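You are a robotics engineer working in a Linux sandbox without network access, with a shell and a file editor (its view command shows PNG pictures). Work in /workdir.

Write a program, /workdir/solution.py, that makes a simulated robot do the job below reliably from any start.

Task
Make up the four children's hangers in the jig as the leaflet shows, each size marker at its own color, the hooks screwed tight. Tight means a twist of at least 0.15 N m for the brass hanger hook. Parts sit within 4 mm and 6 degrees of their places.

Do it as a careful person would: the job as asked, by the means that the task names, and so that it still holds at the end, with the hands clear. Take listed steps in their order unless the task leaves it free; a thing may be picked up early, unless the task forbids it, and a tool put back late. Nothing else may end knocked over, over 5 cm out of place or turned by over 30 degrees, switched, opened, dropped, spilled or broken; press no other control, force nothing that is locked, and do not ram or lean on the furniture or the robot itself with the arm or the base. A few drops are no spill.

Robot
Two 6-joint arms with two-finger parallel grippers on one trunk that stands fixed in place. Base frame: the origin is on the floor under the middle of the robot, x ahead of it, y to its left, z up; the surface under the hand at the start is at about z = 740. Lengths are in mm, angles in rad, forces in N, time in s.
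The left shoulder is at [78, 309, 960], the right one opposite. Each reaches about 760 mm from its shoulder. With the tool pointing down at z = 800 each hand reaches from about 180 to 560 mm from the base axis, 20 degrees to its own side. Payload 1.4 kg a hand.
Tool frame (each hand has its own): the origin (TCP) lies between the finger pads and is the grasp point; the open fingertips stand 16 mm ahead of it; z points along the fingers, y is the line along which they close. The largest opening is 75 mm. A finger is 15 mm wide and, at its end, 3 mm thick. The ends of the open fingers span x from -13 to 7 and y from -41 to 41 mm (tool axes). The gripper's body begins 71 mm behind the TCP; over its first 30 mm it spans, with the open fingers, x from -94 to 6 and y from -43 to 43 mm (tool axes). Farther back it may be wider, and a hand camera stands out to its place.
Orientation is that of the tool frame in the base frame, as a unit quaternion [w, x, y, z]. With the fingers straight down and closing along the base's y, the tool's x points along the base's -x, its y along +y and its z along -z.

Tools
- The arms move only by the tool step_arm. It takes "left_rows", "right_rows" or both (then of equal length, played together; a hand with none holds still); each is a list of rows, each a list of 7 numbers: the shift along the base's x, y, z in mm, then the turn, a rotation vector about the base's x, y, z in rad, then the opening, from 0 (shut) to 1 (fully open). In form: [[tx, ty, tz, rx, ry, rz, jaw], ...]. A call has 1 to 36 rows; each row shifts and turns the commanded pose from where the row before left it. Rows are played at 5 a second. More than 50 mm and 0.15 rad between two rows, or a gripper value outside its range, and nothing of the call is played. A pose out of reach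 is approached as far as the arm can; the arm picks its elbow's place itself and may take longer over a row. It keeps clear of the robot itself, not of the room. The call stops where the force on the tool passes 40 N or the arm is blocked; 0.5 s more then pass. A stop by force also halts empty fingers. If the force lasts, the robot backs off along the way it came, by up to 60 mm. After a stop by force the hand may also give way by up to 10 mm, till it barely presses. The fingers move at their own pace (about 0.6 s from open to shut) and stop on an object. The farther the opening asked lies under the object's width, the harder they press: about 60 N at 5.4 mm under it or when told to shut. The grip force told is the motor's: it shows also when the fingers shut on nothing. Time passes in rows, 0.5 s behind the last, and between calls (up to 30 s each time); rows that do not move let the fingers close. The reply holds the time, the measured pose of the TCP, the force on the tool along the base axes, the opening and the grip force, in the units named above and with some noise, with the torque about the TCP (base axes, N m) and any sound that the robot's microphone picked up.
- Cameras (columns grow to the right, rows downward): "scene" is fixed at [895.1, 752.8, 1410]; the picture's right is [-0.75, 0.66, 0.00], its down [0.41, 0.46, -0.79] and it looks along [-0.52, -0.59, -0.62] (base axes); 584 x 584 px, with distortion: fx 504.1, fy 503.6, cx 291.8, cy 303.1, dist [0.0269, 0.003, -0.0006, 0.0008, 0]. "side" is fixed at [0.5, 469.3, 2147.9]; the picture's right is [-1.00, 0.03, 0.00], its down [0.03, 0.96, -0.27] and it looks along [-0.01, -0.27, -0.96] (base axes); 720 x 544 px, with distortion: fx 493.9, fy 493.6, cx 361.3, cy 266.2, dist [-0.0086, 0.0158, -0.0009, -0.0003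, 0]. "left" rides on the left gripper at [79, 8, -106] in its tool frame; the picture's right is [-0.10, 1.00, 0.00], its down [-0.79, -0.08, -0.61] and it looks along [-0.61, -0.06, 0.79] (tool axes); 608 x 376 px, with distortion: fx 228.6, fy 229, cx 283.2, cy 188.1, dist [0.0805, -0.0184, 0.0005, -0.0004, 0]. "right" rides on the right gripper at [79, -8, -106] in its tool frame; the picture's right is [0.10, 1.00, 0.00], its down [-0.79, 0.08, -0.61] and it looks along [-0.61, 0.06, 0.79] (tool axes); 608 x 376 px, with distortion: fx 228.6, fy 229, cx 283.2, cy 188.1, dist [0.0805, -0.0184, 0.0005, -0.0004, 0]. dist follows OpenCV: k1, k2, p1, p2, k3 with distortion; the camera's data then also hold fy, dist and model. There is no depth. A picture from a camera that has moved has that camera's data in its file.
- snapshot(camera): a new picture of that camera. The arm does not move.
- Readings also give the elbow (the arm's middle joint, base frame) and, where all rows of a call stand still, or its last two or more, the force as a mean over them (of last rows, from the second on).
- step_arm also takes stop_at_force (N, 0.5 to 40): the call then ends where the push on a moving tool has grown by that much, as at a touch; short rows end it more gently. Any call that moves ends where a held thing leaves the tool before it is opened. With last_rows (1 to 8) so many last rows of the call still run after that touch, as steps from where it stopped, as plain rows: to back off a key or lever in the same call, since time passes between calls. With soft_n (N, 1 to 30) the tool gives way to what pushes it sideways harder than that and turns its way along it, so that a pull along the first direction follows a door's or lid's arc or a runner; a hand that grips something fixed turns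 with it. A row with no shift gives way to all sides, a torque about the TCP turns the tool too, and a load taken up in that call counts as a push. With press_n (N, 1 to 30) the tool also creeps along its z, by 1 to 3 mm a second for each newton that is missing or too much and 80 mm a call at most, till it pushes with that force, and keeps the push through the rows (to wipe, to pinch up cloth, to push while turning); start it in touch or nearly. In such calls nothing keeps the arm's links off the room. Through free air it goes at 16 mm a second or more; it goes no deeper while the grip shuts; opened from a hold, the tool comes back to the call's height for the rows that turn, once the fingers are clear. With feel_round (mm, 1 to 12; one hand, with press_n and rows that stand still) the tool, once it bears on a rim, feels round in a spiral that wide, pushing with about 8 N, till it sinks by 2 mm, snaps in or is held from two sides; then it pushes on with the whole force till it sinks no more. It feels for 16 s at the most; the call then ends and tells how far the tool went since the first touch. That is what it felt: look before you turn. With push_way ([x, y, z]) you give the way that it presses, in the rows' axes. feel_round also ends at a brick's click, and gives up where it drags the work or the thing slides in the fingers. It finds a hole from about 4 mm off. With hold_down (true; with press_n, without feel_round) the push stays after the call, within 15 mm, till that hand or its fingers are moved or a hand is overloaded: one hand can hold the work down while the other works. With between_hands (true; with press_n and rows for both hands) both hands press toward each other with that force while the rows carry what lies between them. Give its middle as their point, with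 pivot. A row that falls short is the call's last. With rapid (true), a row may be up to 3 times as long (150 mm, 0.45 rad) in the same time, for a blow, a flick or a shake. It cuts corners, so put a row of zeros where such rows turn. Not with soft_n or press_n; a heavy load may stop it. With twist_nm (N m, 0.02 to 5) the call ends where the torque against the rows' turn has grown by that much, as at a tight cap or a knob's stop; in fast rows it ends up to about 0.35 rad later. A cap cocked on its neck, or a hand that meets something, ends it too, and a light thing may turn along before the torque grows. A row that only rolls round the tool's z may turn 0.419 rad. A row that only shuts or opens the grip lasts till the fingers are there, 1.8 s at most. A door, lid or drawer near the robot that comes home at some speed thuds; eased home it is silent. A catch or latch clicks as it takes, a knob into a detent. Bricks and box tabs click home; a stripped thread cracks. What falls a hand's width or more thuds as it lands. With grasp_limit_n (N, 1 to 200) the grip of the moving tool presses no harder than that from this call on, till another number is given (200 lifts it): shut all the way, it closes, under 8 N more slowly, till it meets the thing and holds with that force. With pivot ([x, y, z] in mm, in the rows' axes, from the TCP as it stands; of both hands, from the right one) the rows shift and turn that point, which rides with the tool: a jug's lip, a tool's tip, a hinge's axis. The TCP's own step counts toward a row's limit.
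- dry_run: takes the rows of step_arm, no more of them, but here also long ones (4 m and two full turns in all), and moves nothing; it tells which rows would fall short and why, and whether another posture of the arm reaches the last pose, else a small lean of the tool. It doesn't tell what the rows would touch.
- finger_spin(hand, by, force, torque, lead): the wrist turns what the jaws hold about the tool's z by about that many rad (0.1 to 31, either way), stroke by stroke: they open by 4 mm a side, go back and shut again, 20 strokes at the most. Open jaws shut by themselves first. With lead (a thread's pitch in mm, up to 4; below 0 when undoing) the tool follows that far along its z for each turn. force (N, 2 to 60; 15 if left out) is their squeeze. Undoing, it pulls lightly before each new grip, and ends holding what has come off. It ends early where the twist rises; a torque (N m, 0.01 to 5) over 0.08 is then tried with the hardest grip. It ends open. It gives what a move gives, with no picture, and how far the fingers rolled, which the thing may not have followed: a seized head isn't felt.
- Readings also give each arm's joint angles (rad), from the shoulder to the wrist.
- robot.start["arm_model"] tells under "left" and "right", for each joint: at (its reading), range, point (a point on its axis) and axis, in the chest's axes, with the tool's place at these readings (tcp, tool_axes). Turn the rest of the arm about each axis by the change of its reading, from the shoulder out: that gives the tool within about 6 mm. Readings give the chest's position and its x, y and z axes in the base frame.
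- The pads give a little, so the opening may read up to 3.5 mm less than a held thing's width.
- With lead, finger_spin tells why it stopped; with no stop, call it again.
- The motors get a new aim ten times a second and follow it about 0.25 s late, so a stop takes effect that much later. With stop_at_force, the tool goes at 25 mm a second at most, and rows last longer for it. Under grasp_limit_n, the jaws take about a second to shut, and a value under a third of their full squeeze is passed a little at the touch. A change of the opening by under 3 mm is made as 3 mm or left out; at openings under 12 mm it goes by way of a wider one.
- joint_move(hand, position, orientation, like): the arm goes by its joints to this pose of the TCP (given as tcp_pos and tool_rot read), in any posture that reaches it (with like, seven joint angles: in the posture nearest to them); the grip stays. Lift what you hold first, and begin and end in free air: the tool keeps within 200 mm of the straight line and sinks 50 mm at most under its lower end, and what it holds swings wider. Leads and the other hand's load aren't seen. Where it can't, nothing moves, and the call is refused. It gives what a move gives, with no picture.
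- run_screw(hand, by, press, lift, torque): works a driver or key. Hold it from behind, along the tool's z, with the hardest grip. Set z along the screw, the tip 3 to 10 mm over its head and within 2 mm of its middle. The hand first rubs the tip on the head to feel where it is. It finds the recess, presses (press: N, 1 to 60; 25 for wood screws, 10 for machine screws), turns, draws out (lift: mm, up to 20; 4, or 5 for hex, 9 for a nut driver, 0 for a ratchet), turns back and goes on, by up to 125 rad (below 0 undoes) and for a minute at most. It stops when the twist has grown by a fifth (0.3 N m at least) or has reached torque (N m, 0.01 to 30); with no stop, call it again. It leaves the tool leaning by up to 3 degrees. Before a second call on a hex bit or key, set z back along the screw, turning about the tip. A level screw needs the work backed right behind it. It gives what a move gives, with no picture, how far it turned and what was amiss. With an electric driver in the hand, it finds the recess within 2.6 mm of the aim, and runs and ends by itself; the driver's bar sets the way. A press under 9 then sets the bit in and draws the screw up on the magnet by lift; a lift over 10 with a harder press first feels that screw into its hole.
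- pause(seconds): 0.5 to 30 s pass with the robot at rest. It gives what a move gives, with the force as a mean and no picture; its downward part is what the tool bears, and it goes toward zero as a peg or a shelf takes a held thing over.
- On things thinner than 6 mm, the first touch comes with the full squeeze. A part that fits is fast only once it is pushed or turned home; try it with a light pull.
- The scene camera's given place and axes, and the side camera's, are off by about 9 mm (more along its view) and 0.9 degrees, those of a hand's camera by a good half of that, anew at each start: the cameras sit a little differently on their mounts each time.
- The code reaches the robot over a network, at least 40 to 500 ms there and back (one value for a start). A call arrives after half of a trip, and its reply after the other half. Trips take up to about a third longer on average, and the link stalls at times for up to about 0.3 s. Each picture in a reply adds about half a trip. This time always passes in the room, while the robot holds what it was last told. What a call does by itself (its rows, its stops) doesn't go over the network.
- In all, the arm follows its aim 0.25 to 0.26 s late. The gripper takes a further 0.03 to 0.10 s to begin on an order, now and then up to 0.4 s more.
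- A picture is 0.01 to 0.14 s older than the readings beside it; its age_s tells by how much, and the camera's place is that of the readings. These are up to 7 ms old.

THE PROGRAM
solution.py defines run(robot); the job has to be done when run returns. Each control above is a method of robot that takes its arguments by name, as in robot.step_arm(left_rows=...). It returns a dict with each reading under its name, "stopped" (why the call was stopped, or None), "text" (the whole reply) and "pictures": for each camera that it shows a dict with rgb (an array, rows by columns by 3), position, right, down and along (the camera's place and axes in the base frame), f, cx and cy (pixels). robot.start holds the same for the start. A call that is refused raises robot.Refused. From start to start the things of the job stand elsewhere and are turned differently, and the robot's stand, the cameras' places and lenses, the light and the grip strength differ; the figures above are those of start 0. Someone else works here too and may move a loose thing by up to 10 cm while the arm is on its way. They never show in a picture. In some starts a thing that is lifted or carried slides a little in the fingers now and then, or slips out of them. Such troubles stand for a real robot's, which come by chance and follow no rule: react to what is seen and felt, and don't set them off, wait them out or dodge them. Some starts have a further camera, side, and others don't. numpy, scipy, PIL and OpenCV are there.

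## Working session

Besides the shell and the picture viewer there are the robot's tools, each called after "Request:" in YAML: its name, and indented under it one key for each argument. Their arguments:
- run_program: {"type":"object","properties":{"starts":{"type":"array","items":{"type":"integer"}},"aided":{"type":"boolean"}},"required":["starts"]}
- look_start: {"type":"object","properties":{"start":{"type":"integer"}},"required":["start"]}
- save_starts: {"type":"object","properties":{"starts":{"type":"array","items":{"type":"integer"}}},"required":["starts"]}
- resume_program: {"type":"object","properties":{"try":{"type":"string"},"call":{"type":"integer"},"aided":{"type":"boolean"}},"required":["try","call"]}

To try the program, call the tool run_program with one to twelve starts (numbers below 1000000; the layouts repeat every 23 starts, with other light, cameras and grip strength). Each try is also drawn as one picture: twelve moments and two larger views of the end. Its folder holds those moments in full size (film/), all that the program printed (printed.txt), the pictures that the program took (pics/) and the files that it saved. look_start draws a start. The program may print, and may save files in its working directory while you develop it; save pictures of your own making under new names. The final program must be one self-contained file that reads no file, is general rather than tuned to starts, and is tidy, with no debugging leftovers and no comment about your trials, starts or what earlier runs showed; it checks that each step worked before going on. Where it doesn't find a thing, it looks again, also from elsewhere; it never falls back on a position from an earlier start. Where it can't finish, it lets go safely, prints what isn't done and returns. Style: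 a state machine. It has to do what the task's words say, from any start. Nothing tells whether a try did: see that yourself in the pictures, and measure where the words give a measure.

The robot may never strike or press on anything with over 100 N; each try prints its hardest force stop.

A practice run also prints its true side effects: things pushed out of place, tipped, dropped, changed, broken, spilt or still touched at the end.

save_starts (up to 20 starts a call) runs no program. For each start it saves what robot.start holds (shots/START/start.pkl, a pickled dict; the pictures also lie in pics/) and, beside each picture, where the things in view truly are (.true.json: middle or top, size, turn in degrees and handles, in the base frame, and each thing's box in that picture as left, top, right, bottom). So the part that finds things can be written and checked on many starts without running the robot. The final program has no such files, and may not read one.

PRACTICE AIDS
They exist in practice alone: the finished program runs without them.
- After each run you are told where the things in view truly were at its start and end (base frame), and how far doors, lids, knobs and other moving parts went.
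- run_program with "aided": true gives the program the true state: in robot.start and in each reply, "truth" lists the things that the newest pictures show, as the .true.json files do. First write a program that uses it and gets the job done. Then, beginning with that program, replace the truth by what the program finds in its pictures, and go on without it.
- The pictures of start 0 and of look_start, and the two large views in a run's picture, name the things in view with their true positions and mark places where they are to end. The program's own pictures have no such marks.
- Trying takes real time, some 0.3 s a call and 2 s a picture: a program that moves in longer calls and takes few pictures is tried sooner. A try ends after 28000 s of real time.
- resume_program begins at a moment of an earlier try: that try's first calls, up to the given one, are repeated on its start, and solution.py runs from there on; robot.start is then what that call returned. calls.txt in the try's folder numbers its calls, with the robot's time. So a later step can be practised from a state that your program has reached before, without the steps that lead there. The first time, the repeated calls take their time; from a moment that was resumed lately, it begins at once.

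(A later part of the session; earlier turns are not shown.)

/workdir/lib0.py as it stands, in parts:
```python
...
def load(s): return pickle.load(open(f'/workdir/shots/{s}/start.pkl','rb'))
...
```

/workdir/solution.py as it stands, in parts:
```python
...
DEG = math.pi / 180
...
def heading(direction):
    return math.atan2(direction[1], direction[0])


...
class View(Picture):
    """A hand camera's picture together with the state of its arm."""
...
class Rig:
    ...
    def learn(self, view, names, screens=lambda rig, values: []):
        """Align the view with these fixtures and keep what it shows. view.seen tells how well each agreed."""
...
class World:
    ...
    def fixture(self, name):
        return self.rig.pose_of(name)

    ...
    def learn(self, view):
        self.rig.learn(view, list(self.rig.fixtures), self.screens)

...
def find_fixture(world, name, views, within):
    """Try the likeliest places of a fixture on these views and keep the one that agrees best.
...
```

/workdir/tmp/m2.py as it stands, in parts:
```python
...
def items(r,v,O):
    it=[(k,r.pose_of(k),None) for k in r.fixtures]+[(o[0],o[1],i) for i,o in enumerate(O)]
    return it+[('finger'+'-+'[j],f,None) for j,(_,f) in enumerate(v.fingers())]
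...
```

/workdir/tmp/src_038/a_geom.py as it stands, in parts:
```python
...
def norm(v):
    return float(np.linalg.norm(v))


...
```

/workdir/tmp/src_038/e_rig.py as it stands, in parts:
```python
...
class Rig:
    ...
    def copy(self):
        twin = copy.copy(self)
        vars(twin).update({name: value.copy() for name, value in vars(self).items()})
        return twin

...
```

View /workdir/runs/038_start138/film.png

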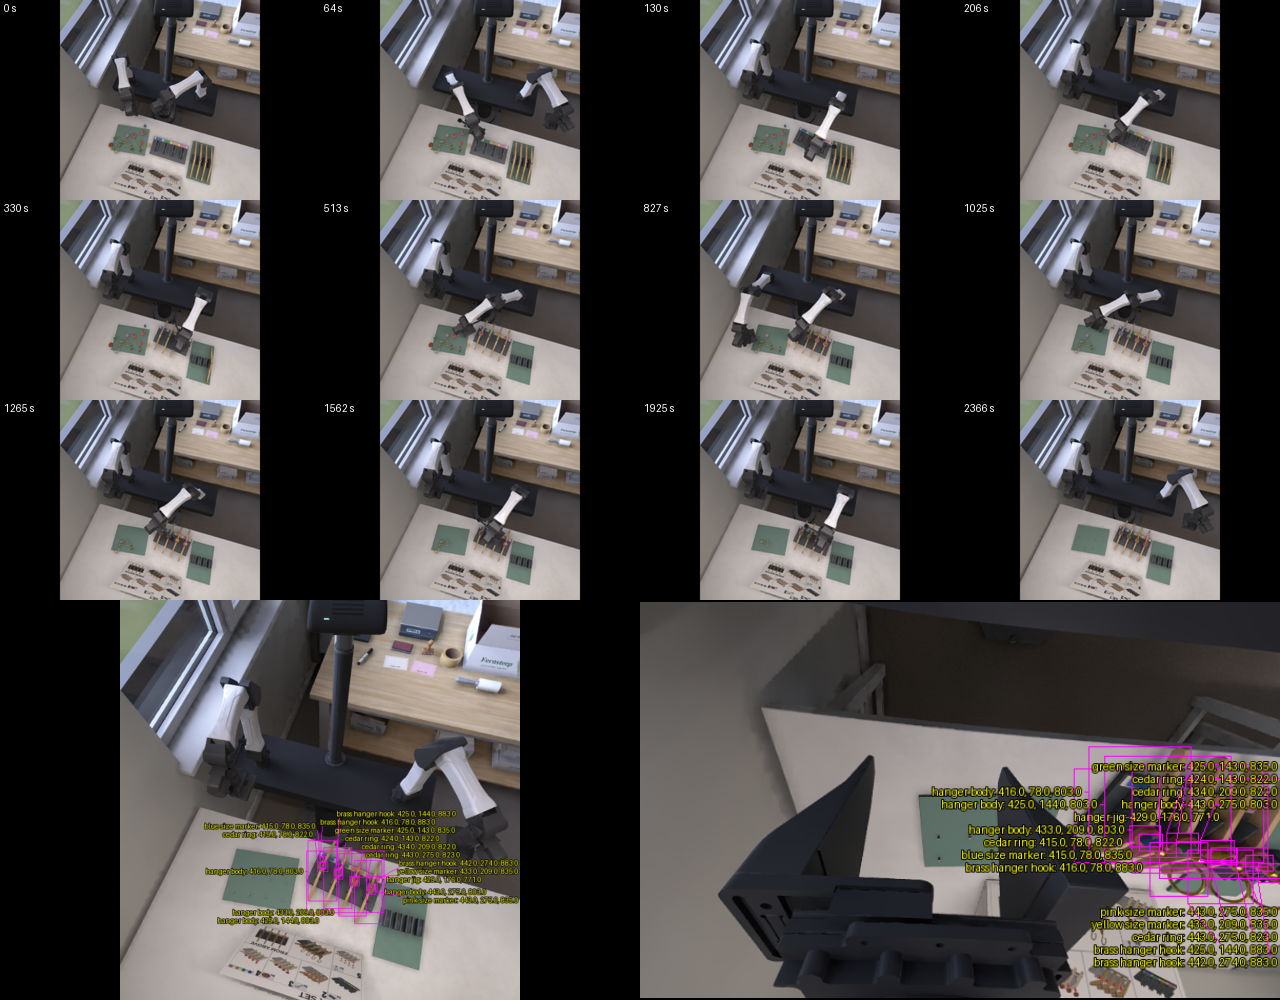

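```bash
cd /workdir && ls runs/038_start138/pics | grep png | sed -n 40,70p | tr '\n' ' '; sed -n 90,112p runs/038_start138/calls.txt | tr '\n' ';'; cat > tmp/v1.py <<'E'
import json,glob,numpy as np,cv2,os
d='runs/038_start138/pics/'
fs=sorted(glob.glob(d+'*_left.png'),key=lambda f:int(os.path.basename(f).split('_')[0]))
fs=[f for f in fs if int(os.path.basename(f).split('_')[0]) in (10,) or 75<int(os.path.basename(f).split('_')[0])<125][:9]
out=[]
for f in fs:
    c=json.load(open(f[:-4]+'.json')); im=cv2.imread(f)
    P,R=np.array(c['position']),np.array([c['right'],c['down'],c['along']])
    def outline(x,y,a,col):
        a=np.radians(a); u=np.array([np.cos(a),np.sin(a),0]); v=np.array([-np.sin(a),np.cos(a),0])
        q=np.array([[x,y,748]+u*i*132+v*j*55 for i,j in((1,1),(1,-1),(-1,-1),(-1,1))]); q=(q-P)@R.T
        cv2.polylines(im,[(q[:,:2]/q[:,2:]*c['f']+[c['cx'],c['cy']]).astype(np.int32)],True,col,1)
    outline(508,170,-90,(0,0,255)); outline(429,176,-98,(0,255,0))
    cv2.putText(im,os.path.basename(f)+' z%d'%P[2],(5,20),0,.6,(0,255,255),2); out.append(im)
while len(out)%3: out.append(out[0]*0)
cv2.imwrite('tmp/v1.png',np.vstack([np.hstack(out[i:i+3]) for i in range(0,len(out),3)]))
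E
python3 tmp/v1.py
```

```text
065_right.png 066_right.png 068_right.png 069_right.png 072_right.png 073_right.png 075_right.png 076_right.png 079_right.png 080_right.png 082_right.png 088_left.png 093_left.png 096_left.png 099_left.png 101_left.png 1075_left.png 1077_left.png 1079_left.png 1081_right.png 1084_right.png 1087_right.png 1097_right.png 1101_right.png 1109_right.png 1112_left.png 1119_left.png 1121_left.png 1225_left.png 1227_left.png 1229_left.png 90 143.1 s step_arm;91 144.0 s step_arm;92 145.8 s step_arm;93 146.9 s step_arm;94 148.2 s step_arm;95 149.6 s step_arm;96 150.7 s step_arm;97 151.9 s step_arm;98 153.0 s step_arm;99 154.2 s step_arm;100 155.1 s step_arm;101 156.1 s step_arm;102 157.0 s step_arm;103 157.9 s step_arm;104 159.7 s step_arm;105 161.0 s step_arm;106 162.8 s step_arm;107 164.5 s step_arm;108 164.6 s snapshot;109 168.4 s step_arm;110 168.4 s snapshot;111 175.0 s step_arm;112 175.0 s snapshot;
```

View /workdir/tmp/v1.png

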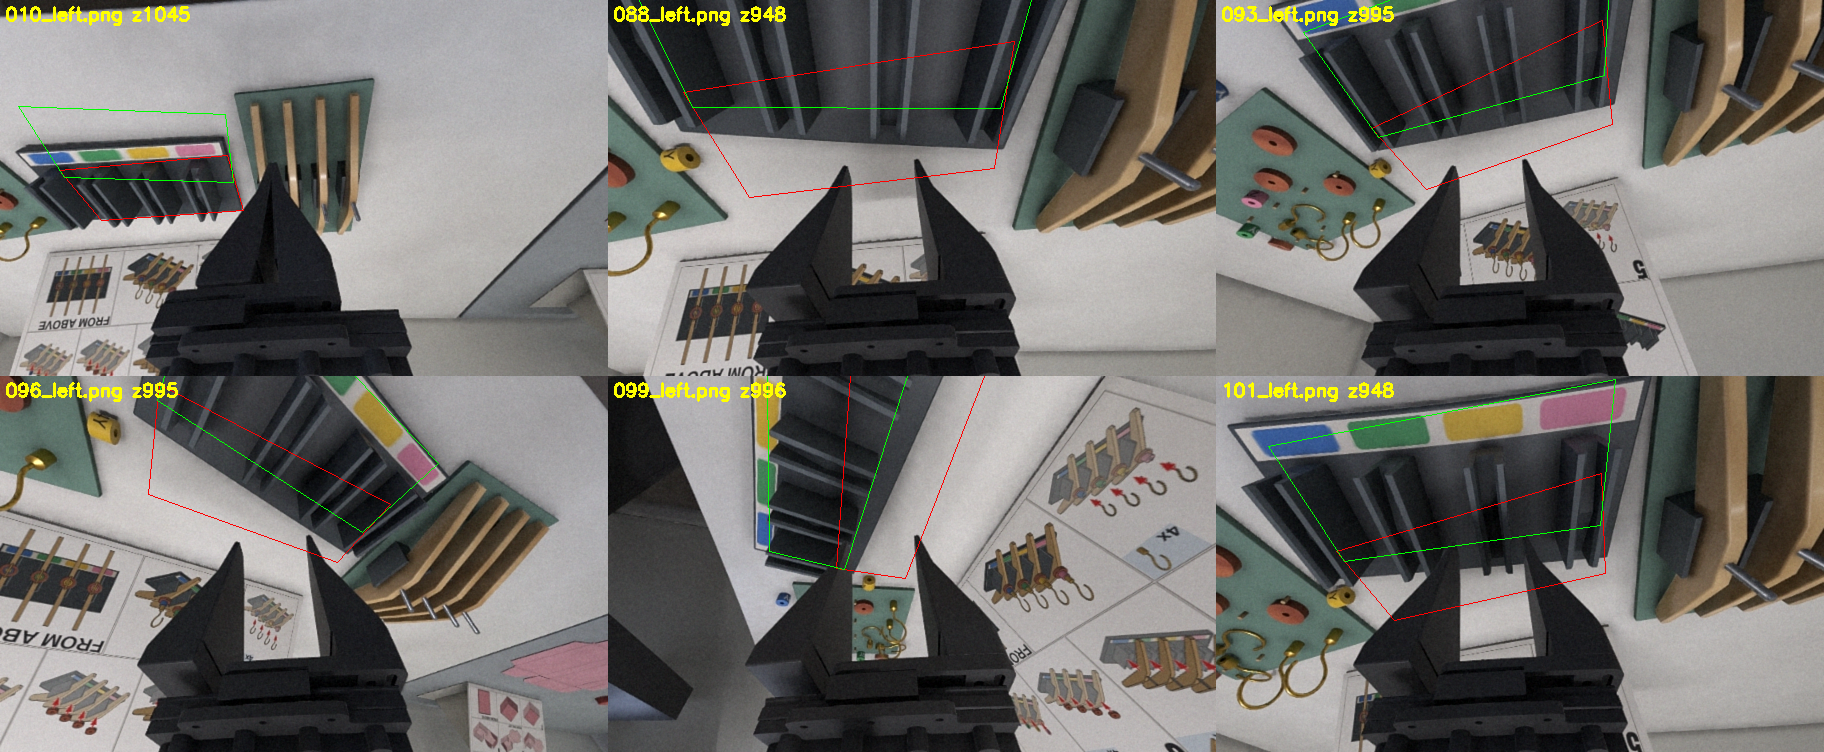

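```bash
cd /workdir && sed -n '/^def find_fixture/,/^def read_patches/p' src/g_world.py | head -60; grep -n "def find_again" -A22 src/*.py | cut -d- -f3- ; grep -n "class View" -A22 src/d_pic.py; cat runs/038_start138/pics/088_left.json
```

```text
def find_fixture(world, name, views, within):
    """Try the likeliest places of a fixture on these views and keep the one that agrees best.

    One that was known before is first tried near its old place, and is taken not to have been turned round."""
    shape = world.rig.shapes.get(name, PLAIN_JIG if name == "jig" else SHAPES[name])
    places = [(place, view) for view in views for place in scan_plate(view, name, 3) if within[0] < place[2] < within[1]]
    if name in world.rig.fixtures:
        old = world.rig.values[world.rig.fixtures[name]]
        places = [((*p[:3], old[2] + wrap(p[3] - old[2], math.pi)), view) for p, view in places]
        places = [((1.0, *old), view) for view in views[:1]] + places
    best, tried = (0.0, None, None), []
    for (_, x, y, yaw), source in sorted(places, key=lambda pair: -pair[0][0]):
        repeated = any(math.dist((x, y), t[:2]) < 25 and abs(wrap(yaw - t[2], math.pi)) < 8 * DEG for t in tried)
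        if len(tried) >= 5 or best[0] > 0.6 or repeated:
            continue
        tried.append((x, y, yaw))
        trial, copies = world.rig.copy(), [copy.copy(view) for view in sorted(views, key=lambda v: v is not source)]
        trial.place(name, shape, (x, y, yaw))
        for view in copies:
            trial.learn(view, list(trial.fixtures), world.screens)
        seen = [view.seen[name] for view in copies if name in view.seen]
        merit = sum(seen) / (len(seen) + 0.3)
        if merit > best[0]:
            best = merit, trial.values[trial.fixtures[name]], source
    if best[0] < 0.35:
        return False
    world.rig.place(name, shape, best[1])
    for view in sorted(views, key=lambda v: v is not best[2]):
        world.learn(view)
    return True


def read_patches(world, views):
src/j_skills.py:29:def find_again(arm, name):
    """Measure a fixture where it is believed to be, or else search round there. Tells whether it was seen."""
    before = arm.world.fixture(name)
    views = look_round(arm, before[:3, 3] + EZ * 20, 270.0, (-55, 0, 50))
    trace("seen", name, [view.seen for view in views], show(before, arm.world.fixture(name)))
    if views and np.median([view.seen.get(name, 0) for view in views]) > 0.42:
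        return True
    return find_fixture(arm.world, name, views, (before[1, 3] - 150, before[1, 3] + 150))


def look_again(arm, part):
    """Measure a part once more from where the hand is; it has to be about where it was."""
    view = arm.observe()
    spread = SAME_LEVEL / (6 if part.kind == "body" else 1)
    frame, agreed = best_fit(*part.solid, [view], spread, arm.world.solids([part]), (5, 3, 2, 2))
    trace("  again", part.kind, agreed, apply(frame, part.shape.middle) - part.at, view.seen)
    if agreed < (0.25 if part.kind == "hook" else 0.35):
        raise Setback("the %s is not where it was" % part.kind)
    part.put(shifted(part.pose, apply(frame, part.shape.middle) - part.at) if part.kind in DISCS else frame)


def look_at_load(arm):
    """Measure how the held part sits in the fingers, allowing for its having slid. Gives the view."""
{"position": [430.1, 210.4, 948.3], "right": [0.132, 0.9911, 0.0117], "down": [0.8048, -0.1141, 0.5825], "along": [0.5786, -0.0675, -0.8128], "f": 228.6, "cx": 283.2, "cy": 188.1, "fy": 229.0, "dist": [0.0805, -0.0184, 0.0005, -0.0004, 0], "model": "radial", "age_s": 0.014}
```

```bash
cd /workdir && cat > tmp/v2.py <<'E'
import json,glob,os,numpy as np
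from PIL import Image
exec(open('solution.py').read())
d='runs/038_start138/pics/'
def V(n,op):
    c=json.load(open(d+'%03d_left.json'%n)); c['rgb']=np.array(Image.open(d+'%03d_left.png'%n).convert('RGB')); return View(c,'left',op,None)
ns=sorted(int(os.path.basename(f).split('_')[0]) for f in glob.glob(d+'*_left.png'))
w=World(); vs=[V(n,0.0) for n in ns if 6<=n<=40]
for name,within in (('jig',(0,400)),('rack',(250,800)),('mat',(-400,150))): print(name,find_fixture(w,name,vs[:8] if name!='mat' else vs[8:16],within))
for v in vs: w.learn(v)
P=lambda:(w.fixture('jig')[:2,3].round(),round(heading(w.fixture('jig')[:3,0])/DEG))
print('survey',P())
print(find_fixture(w,'jig',[V(n,42.0) for n in (93,96,99,101)],(20,320)),'before the grip',P())
E
python3 -c "exec(open('tmp/v2.py').read())"
```

```text
jig True
rack True
mat True
survey (array([513., 167.]), -90)
True before the grip (array([452., 176.]), -100)
```

```bash
cd /workdir && cat > tmp/v3.py <<'E'
import json,glob,os,numpy as np,cv2,sys
J=eval(sys.argv[2]); out=[]
for s,(x,y,a) in J.items():
    d='runs/%s_start%d/pics/'%(sys.argv[1],s)
    fs=sorted(glob.glob(d+'*_left.png')+glob.glob(d+'*_right.png'),key=lambda f:int(os.path.basename(f).split('_')[0]))[-12:]
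    u=np.array([np.cos(np.radians(a)),np.sin(np.radians(a)),0]); best=None
    pts=np.array([[x,y,z]+u*k for k in(-99,-33,33,99) for z in(800,915)])
    for f in fs:
        c=json.load(open(f[:-4]+'.json')); q=(pts-c['position'])@np.array([c['right'],c['down'],c['along']]).T
        p=q[:,:2]/q[:,2:]*c['f']+[c['cx'],c['cy']]
        ok=(p[:,0]>10)&(p[:,0]<598)&(p[:,1]>5)&(p[:,1]<370)&~((abs(p[:,0]-275)<25+(p[:,1]-160)*.9)&(p[:,1]>160))
        sc=ok.sum()+min(np.linalg.norm(p[1]-p[3]),np.linalg.norm(p[5]-p[7]))/200
        if best is None or sc>best[0]: best=sc,f
    im=cv2.imread(best[1])[::-1,::-1].copy(); cv2.putText(im,str(s),(5,25),0,.8,(0,255,255),2); out.append(im)
cv2.imwrite('tmp/v3.png',np.vstack([np.hstack(out[i:i+3]) for i in range(0,len(out),3)]))
E
python3 tmp/v3.py 038 "{138:(429,176,-98),140:(449,185,5),142:(551,108,6),145:(534,281,-123),146:(417,207,10),149:(499,185,-178),152:(458,270,-90),153:(501,225,-33),154:(451,171,-1),155:(430,218,-144),156:(453,272,95),158:(436,159,179)}"
```

```text
(no output)
```

View /workdir/tmp/v3.png

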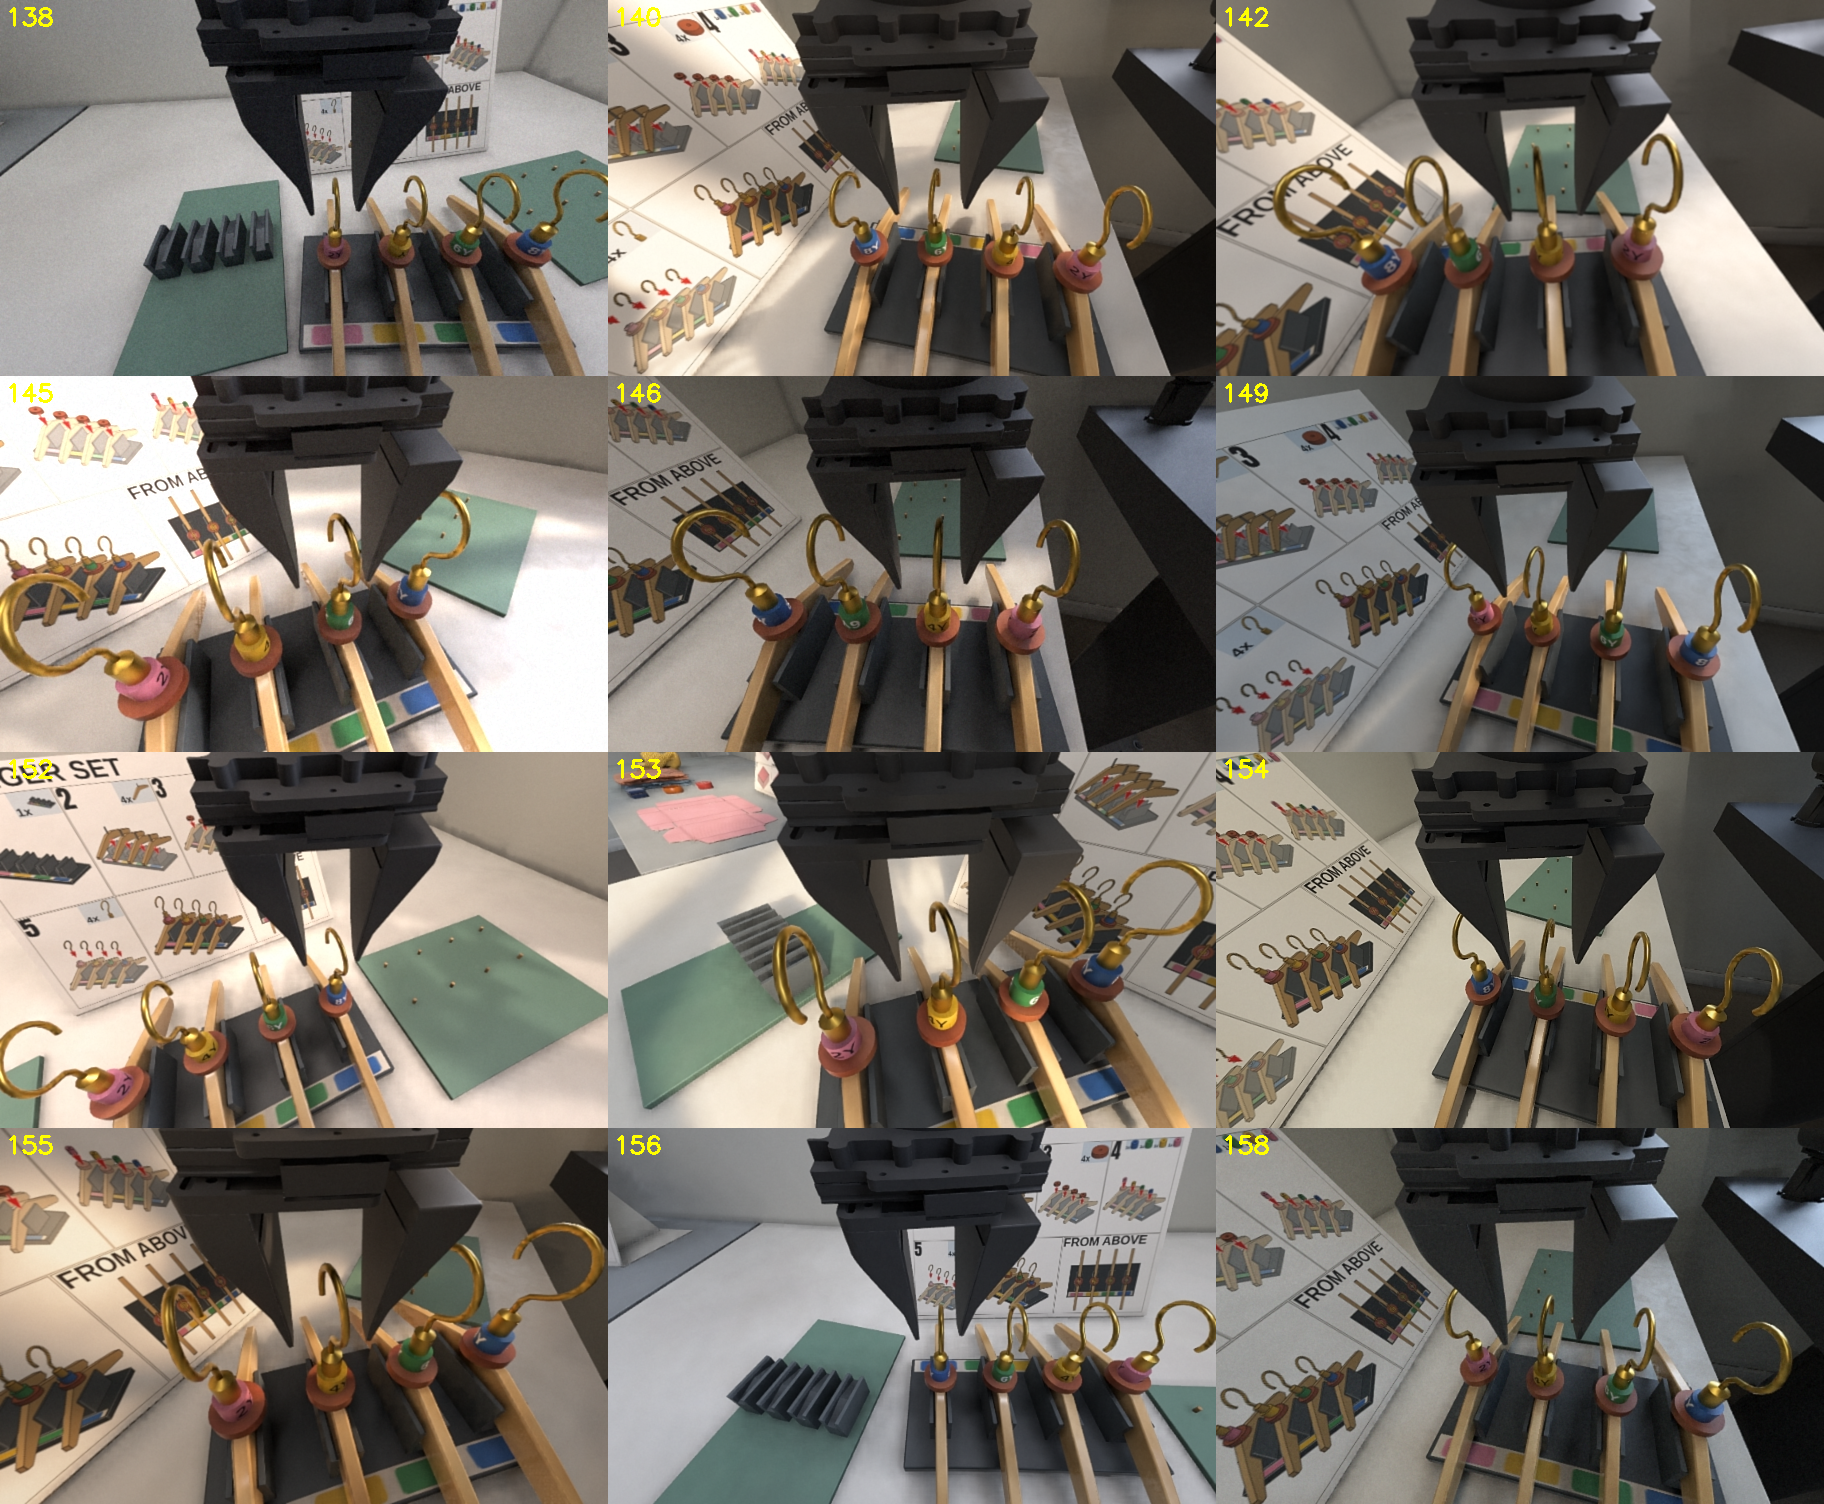

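```bash
cd /workdir && grep -n -i "letter\|upside\|label\|print\b\|legend\|invert" src/*.py | grep -v "print(" | head -20; cat src/c_models.py; cat > tmp/v4.py <<'E'
import json,glob,os,numpy as np,cv2,sys
d='runs/038_start146/pics/'
fs=sorted(glob.glob(d+'*_left.png'),key=lambda f:int(os.path.basename(f).split('_')[0]))[-12:]
out=[]
for f in fs:
    c=json.load(open(f[:-4]+'.json')); q=(np.array([450,213,835])-c['position'])@np.array([c['right'],c['down'],c['along']]).T
    p=q[:2]/q[2]*c['f']+[c['cx'],c['cy']]
    out.append(cv2.resize(cv2.getRectSubPix(cv2.imread(f),(110,110),tuple(map(float,p)))[::-1,::-1],None,fx=3,fy=3,interpolation=cv2.INTER_CUBIC))
cv2.imwrite('tmp/v4.png',np.vstack([np.hstack(out[i:i+4]) for i in range(0,12,4)]))
E
python3 tmp/v4.py
```

```text
src/h_parts.py:107:            count, labels, stats, centres = cv2.connectedComponentsWithStats(np.uint8((likeness > 0.4) & self.open[view]))
src/h_parts.py:108:            for label, place in zip(range(1, count), view.on_level(centres, TABLE + 12)[1:]):
src/h_parts.py:110:                area = stats[label, cv2.CC_STAT_AREA] * (sight @ view.camera[:3, 2]) ** 3 / norm(sight) / view.focal.prod()
src/h_parts.py:112:                    rank = abs(math.log(area / usual)) + norm(sight) / 200 - likeness[labels == label].mean()
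src/h_parts.py:113:                    found.append((rank, view, place, np.argwhere(labels == label)[:, ::-1]))


# ======================================================================================
# The gripper and the things of the job
# ======================================================================================

def camera_mount(position, axes):
    u, _, vt = np.linalg.svd(np.array(axes))
    return pose(position, u @ vt)


MOUNT = {"left": camera_mount((79.54, 8.17, -107.31), [[-.09751, -.78698, -.60922], [.99523, -.0772, -.05957], [-.00015, -.61213, .79076]]),
         "right": camera_mount((80.28, -8.55, -107.18), [[.09732, -.78711, -.60909], [.99525, .07708, .05941], [.00019, -.61198, .79087]])}
WIDEST = 75.0
FINGERTIP = 16.0
HOVER = 40.0

COLOURS = ("pink", "yellow", "green", "blue")
DISCS = ("ring",) + COLOURS
COUNTS = {"body": 4, "ring": 4, **dict.fromkeys(COLOURS, 1), "hook": 4}
# Hues are log(red / green) and log(blue / green), against the table's.
HUES = {"body": (0.22, -0.35), "ring": (0.52, -0.22), "pink": (0.45, 0.17), "yellow": (0.17, -0.9),
        "green": (-0.55, -0.35), "blue": (-0.45, 0.45), "hook": (0.14, -0.58)}
GROUND_HUES = np.float32([(0, 0), (-0.22, -0.05)])
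LOOKS_AS_LARGE_AS = {"body": 5000, "ring": 900, **dict.fromkeys(COLOURS, 400), "hook": 650}
SLOTS = (-99.0, -33.0, 33.0, 99.0)
RACK_SLOTS = (-60.0, -20.0, 20.0, 60.0)
PEGS = [(x, y) for x in (0.0, 70.0) for y in SLOTS]
PLATE = 8.0
JIG_PLATE, JIG_TOP, WALLS = 15.7, 62.0, 24.0
BODY_TOP, STUD_TOP, BODY_WIDTH = 62.0, 94.0, 11.0
RING_RADIUS, RING_HEIGHT = 18.0, 9.0
MARKER_RADIUS, MARKER_HEIGHT = 10.5, 16.0
NUT_RADIUS, NUT_HEIGHT, WIRE, LOOP_RADIUS, LOOP_CENTRE = 7.0, 16.0, 3.9, 19.9, 57.6


def finger_shape(side):
    """Cross-sections are (z, front x, back x, inner y, outer y)."""
    sections = [(16, 3.75, -4.5, 0.2, 2.2), (12, 7.5, -8.7, 0.2, 2.65), (7.2, 4.9, -11.4, -0.3, 4.4),
                (-28, 7.9, -44.5, 1.6, 11.8), (-50.6, 4.7, -65.3, 3.5, 25.4)]
    rings = [[(x, y * side, z) for x in (front, back) for y in (inner, outer)] for z, front, back, inner, outer in sections]
    return Shape([Piece(a + b, "dark", 1.0 if a is rings[0] else 2.0) for a, b in zip(rings, rings[1:])])


def jig_shape(strip):
    """The strip with the colour patches lies on the -y side; without it the jig looks the same both ways round."""
    pieces = [box(-139.7, 139.7, -69.4, 69.4, 0, 15, "dark", 5)]
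    drawn, patches = [], [Marks.rectangle(-135.2, 135.2, -67.15, -46.7, 15, "light", 5)]
    for x in SLOTS:
        for side in (-1, 1):
            a, b = sorted((x + side * 7.8, x + side * 11.9))
            pieces.append(box(a, b, -42, 42, 15, 61, "wall", 6))
            drawn.append(Marks.rectangle(a, b, -42, 42, 61, "any", 6))
            patches.append(Marks.line((x + side * 27.1, -62, 15), (x + side * 27.1, -52, 15), EX * side, "dark", 2.5))
    return Shape(pieces, drawn + patches * strip)


def rack_shape():
    return Shape([box(-141.7, 141.7, -85, 85, 0, 6.3, "mat", 5)] + [box(-30, 30, y - 11, y + 11, 6.3, 45, None) for y in RACK_SLOTS])


def mat_shape():
    peg = lathe([(2.15, 6.5), (2.15, 16)], "wood", sides=8).corners
    return Shape([box(-105.1, 105.1, -135.2, 135.2, 0, 6.5, "mat", 5)] + [Piece(peg + (x, y, 0), "wood", 2) for x, y in PEGS])


def body_shape():
    half = [(0, 34.6), (0, 60.6), (22, 60.6), (128.8, 14), (128.8, 3.5), (119.8, 0)]
    halves = [slab([(side * x, z) for x, z in half], 10.3, "wood") for side in (-1, 1)]
    return Shape(halves + [lathe([(3, 60.6), (3, STUD_TOP)], None, sides=12)])


def disc_shape(radius, height, tint):
    holes = [Marks.circle(3.55, side * height / 2, tint, 12, -1) for side in (-1, 1)]
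    return Shape([lathe([(radius, -height / 2), (radius, height / 2)], tint, 3, 32)], holes)


def loop_point(angle):
    return np.array([LOOP_RADIUS * math.cos(angle), 0, LOOP_CENTRE + LOOP_RADIUS * math.sin(angle)])


def hook_shape():
    """The nut's foot is at the origin, the loop stands in the x-z plane and is open toward +x."""
    knots = [(0, 0, NUT_HEIGHT), (0, 0, 20.6), (0, 0, 25.2), (-1.35, 0, 31.7)] + [loop_point(a) for a in np.linspace(215, -34, 12) * DEG]
    path = np.array(splev(np.linspace(0, 1, 64), splprep(np.array(knots).T, s=0)[0])).T
    return Shape([lathe([(NUT_RADIUS, 0), (NUT_RADIUS, NUT_HEIGHT)], "brass", 2, 16), Wire(path, WIRE, "brass")])


def solid_finger(side):
    sections = [(16, 4, -5, 3), (11, 7.5, -10, 3.2), (0, 7.5, -19, 6.2), (-28, 8, -50, 12), (-50, 8, -92, 26), (-71, 8, -94, 26)]
    rings = [[(x, y * side, z) for x in (front, back) for y in (0, outer)] for z, front, back, outer in sections]
    return Shape([Piece(a + b, None) for a, b in zip(rings, rings[1:])])


def solid_hand(hand):
    """The gripper's body, the wrist, and the camera on its bracket."""
    camera = apply(MOUNT[hand], box(-23, 23, -23, 23, -24, 3, None).corners)
    wrist = lathe([(40, -240), (40, -101)], None, 12, 10).corners + (-44, 0, 0)
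    return Shape([box(-94, 8, -45, 45, -101, -62, None), Piece(wrist, None), Piece(camera, None), box(-10, 80, -20, 20, -145, -115, None)])


def hand_solids(hand, tool, opening):
    return [(SOLID_FINGERS[side], tool @ pose(EY * side * opening / 2)) for side in (-1, 1)] + [(SOLID_HANDS[hand], tool)]


def arm_solids(hand, tool, opening):
    """The hand in the room, with the link behind it, whose motor stands far out."""
    wrist = apply(tool, WRIST_IN_TOOL)
    out = level(heading(wrist - arm_base(hand)))
    along, across = unit(out * (tool[:3, 2] @ out) + EZ * tool[2, 2]), np.array([-out[1], out[0], 0.0])
    return hand_solids(hand, tool, opening) + [(SOLID_WRIST, pose(wrist, np.array([along, across, np.cross(along, across)]).T))]


def meets_robot(tool):
    """Whether a hand at this pose comes too near the robot's own stand or the foot of an arm."""
    if tool[0, 3] > 370:
        return False
    x, y, z = apply(tool, HAND_HULL).T
    return bool((((x < 166) & (z < 868) & (np.abs(y) < 470)) | ((np.hypot(x - 60, np.abs(y) - 300) < 78) & (z < 1080))).any())


SOLID_FINGERS = {side: solid_finger(side) for side in (-1, 1)}
SOLID_HANDS = {hand: solid_hand(hand) for hand in HANDS}
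SOLID_WRIST = Shape([lathe([(33, -30), (33, 80)], None, 14, 8), box(-112, -30, -44, 44, -36, 36, None, 14)])
HAND_HULL = np.vstack([apply(frame, shape.points) for shape, frame in hand_solids("left", np.eye(4), WIDEST)])[::3]
FINGERS = {side: finger_shape(side) for side in (-1, 1)}
PALM = Shape([box(-94, 10, -62, 62, -101, -50, "dark")])
PEGS_ALONE = Shape(mat_shape().pieces[1:])
STRIP = Shape([box(-138, 138, -69, -45, 13, 17, None)])
PLAIN_JIG = jig_shape(False)
SHAPES = {"jig": jig_shape(True), "rack": rack_shape(), "mat": mat_shape(), "body": body_shape(), "hook": hook_shape(),
          "ring": disc_shape(RING_RADIUS, RING_HEIGHT + 0.2, "cedar"),
          **{colour: disc_shape(MARKER_RADIUS - 0.1, MARKER_HEIGHT + 0.2, colour) for colour in COLOURS}}
```

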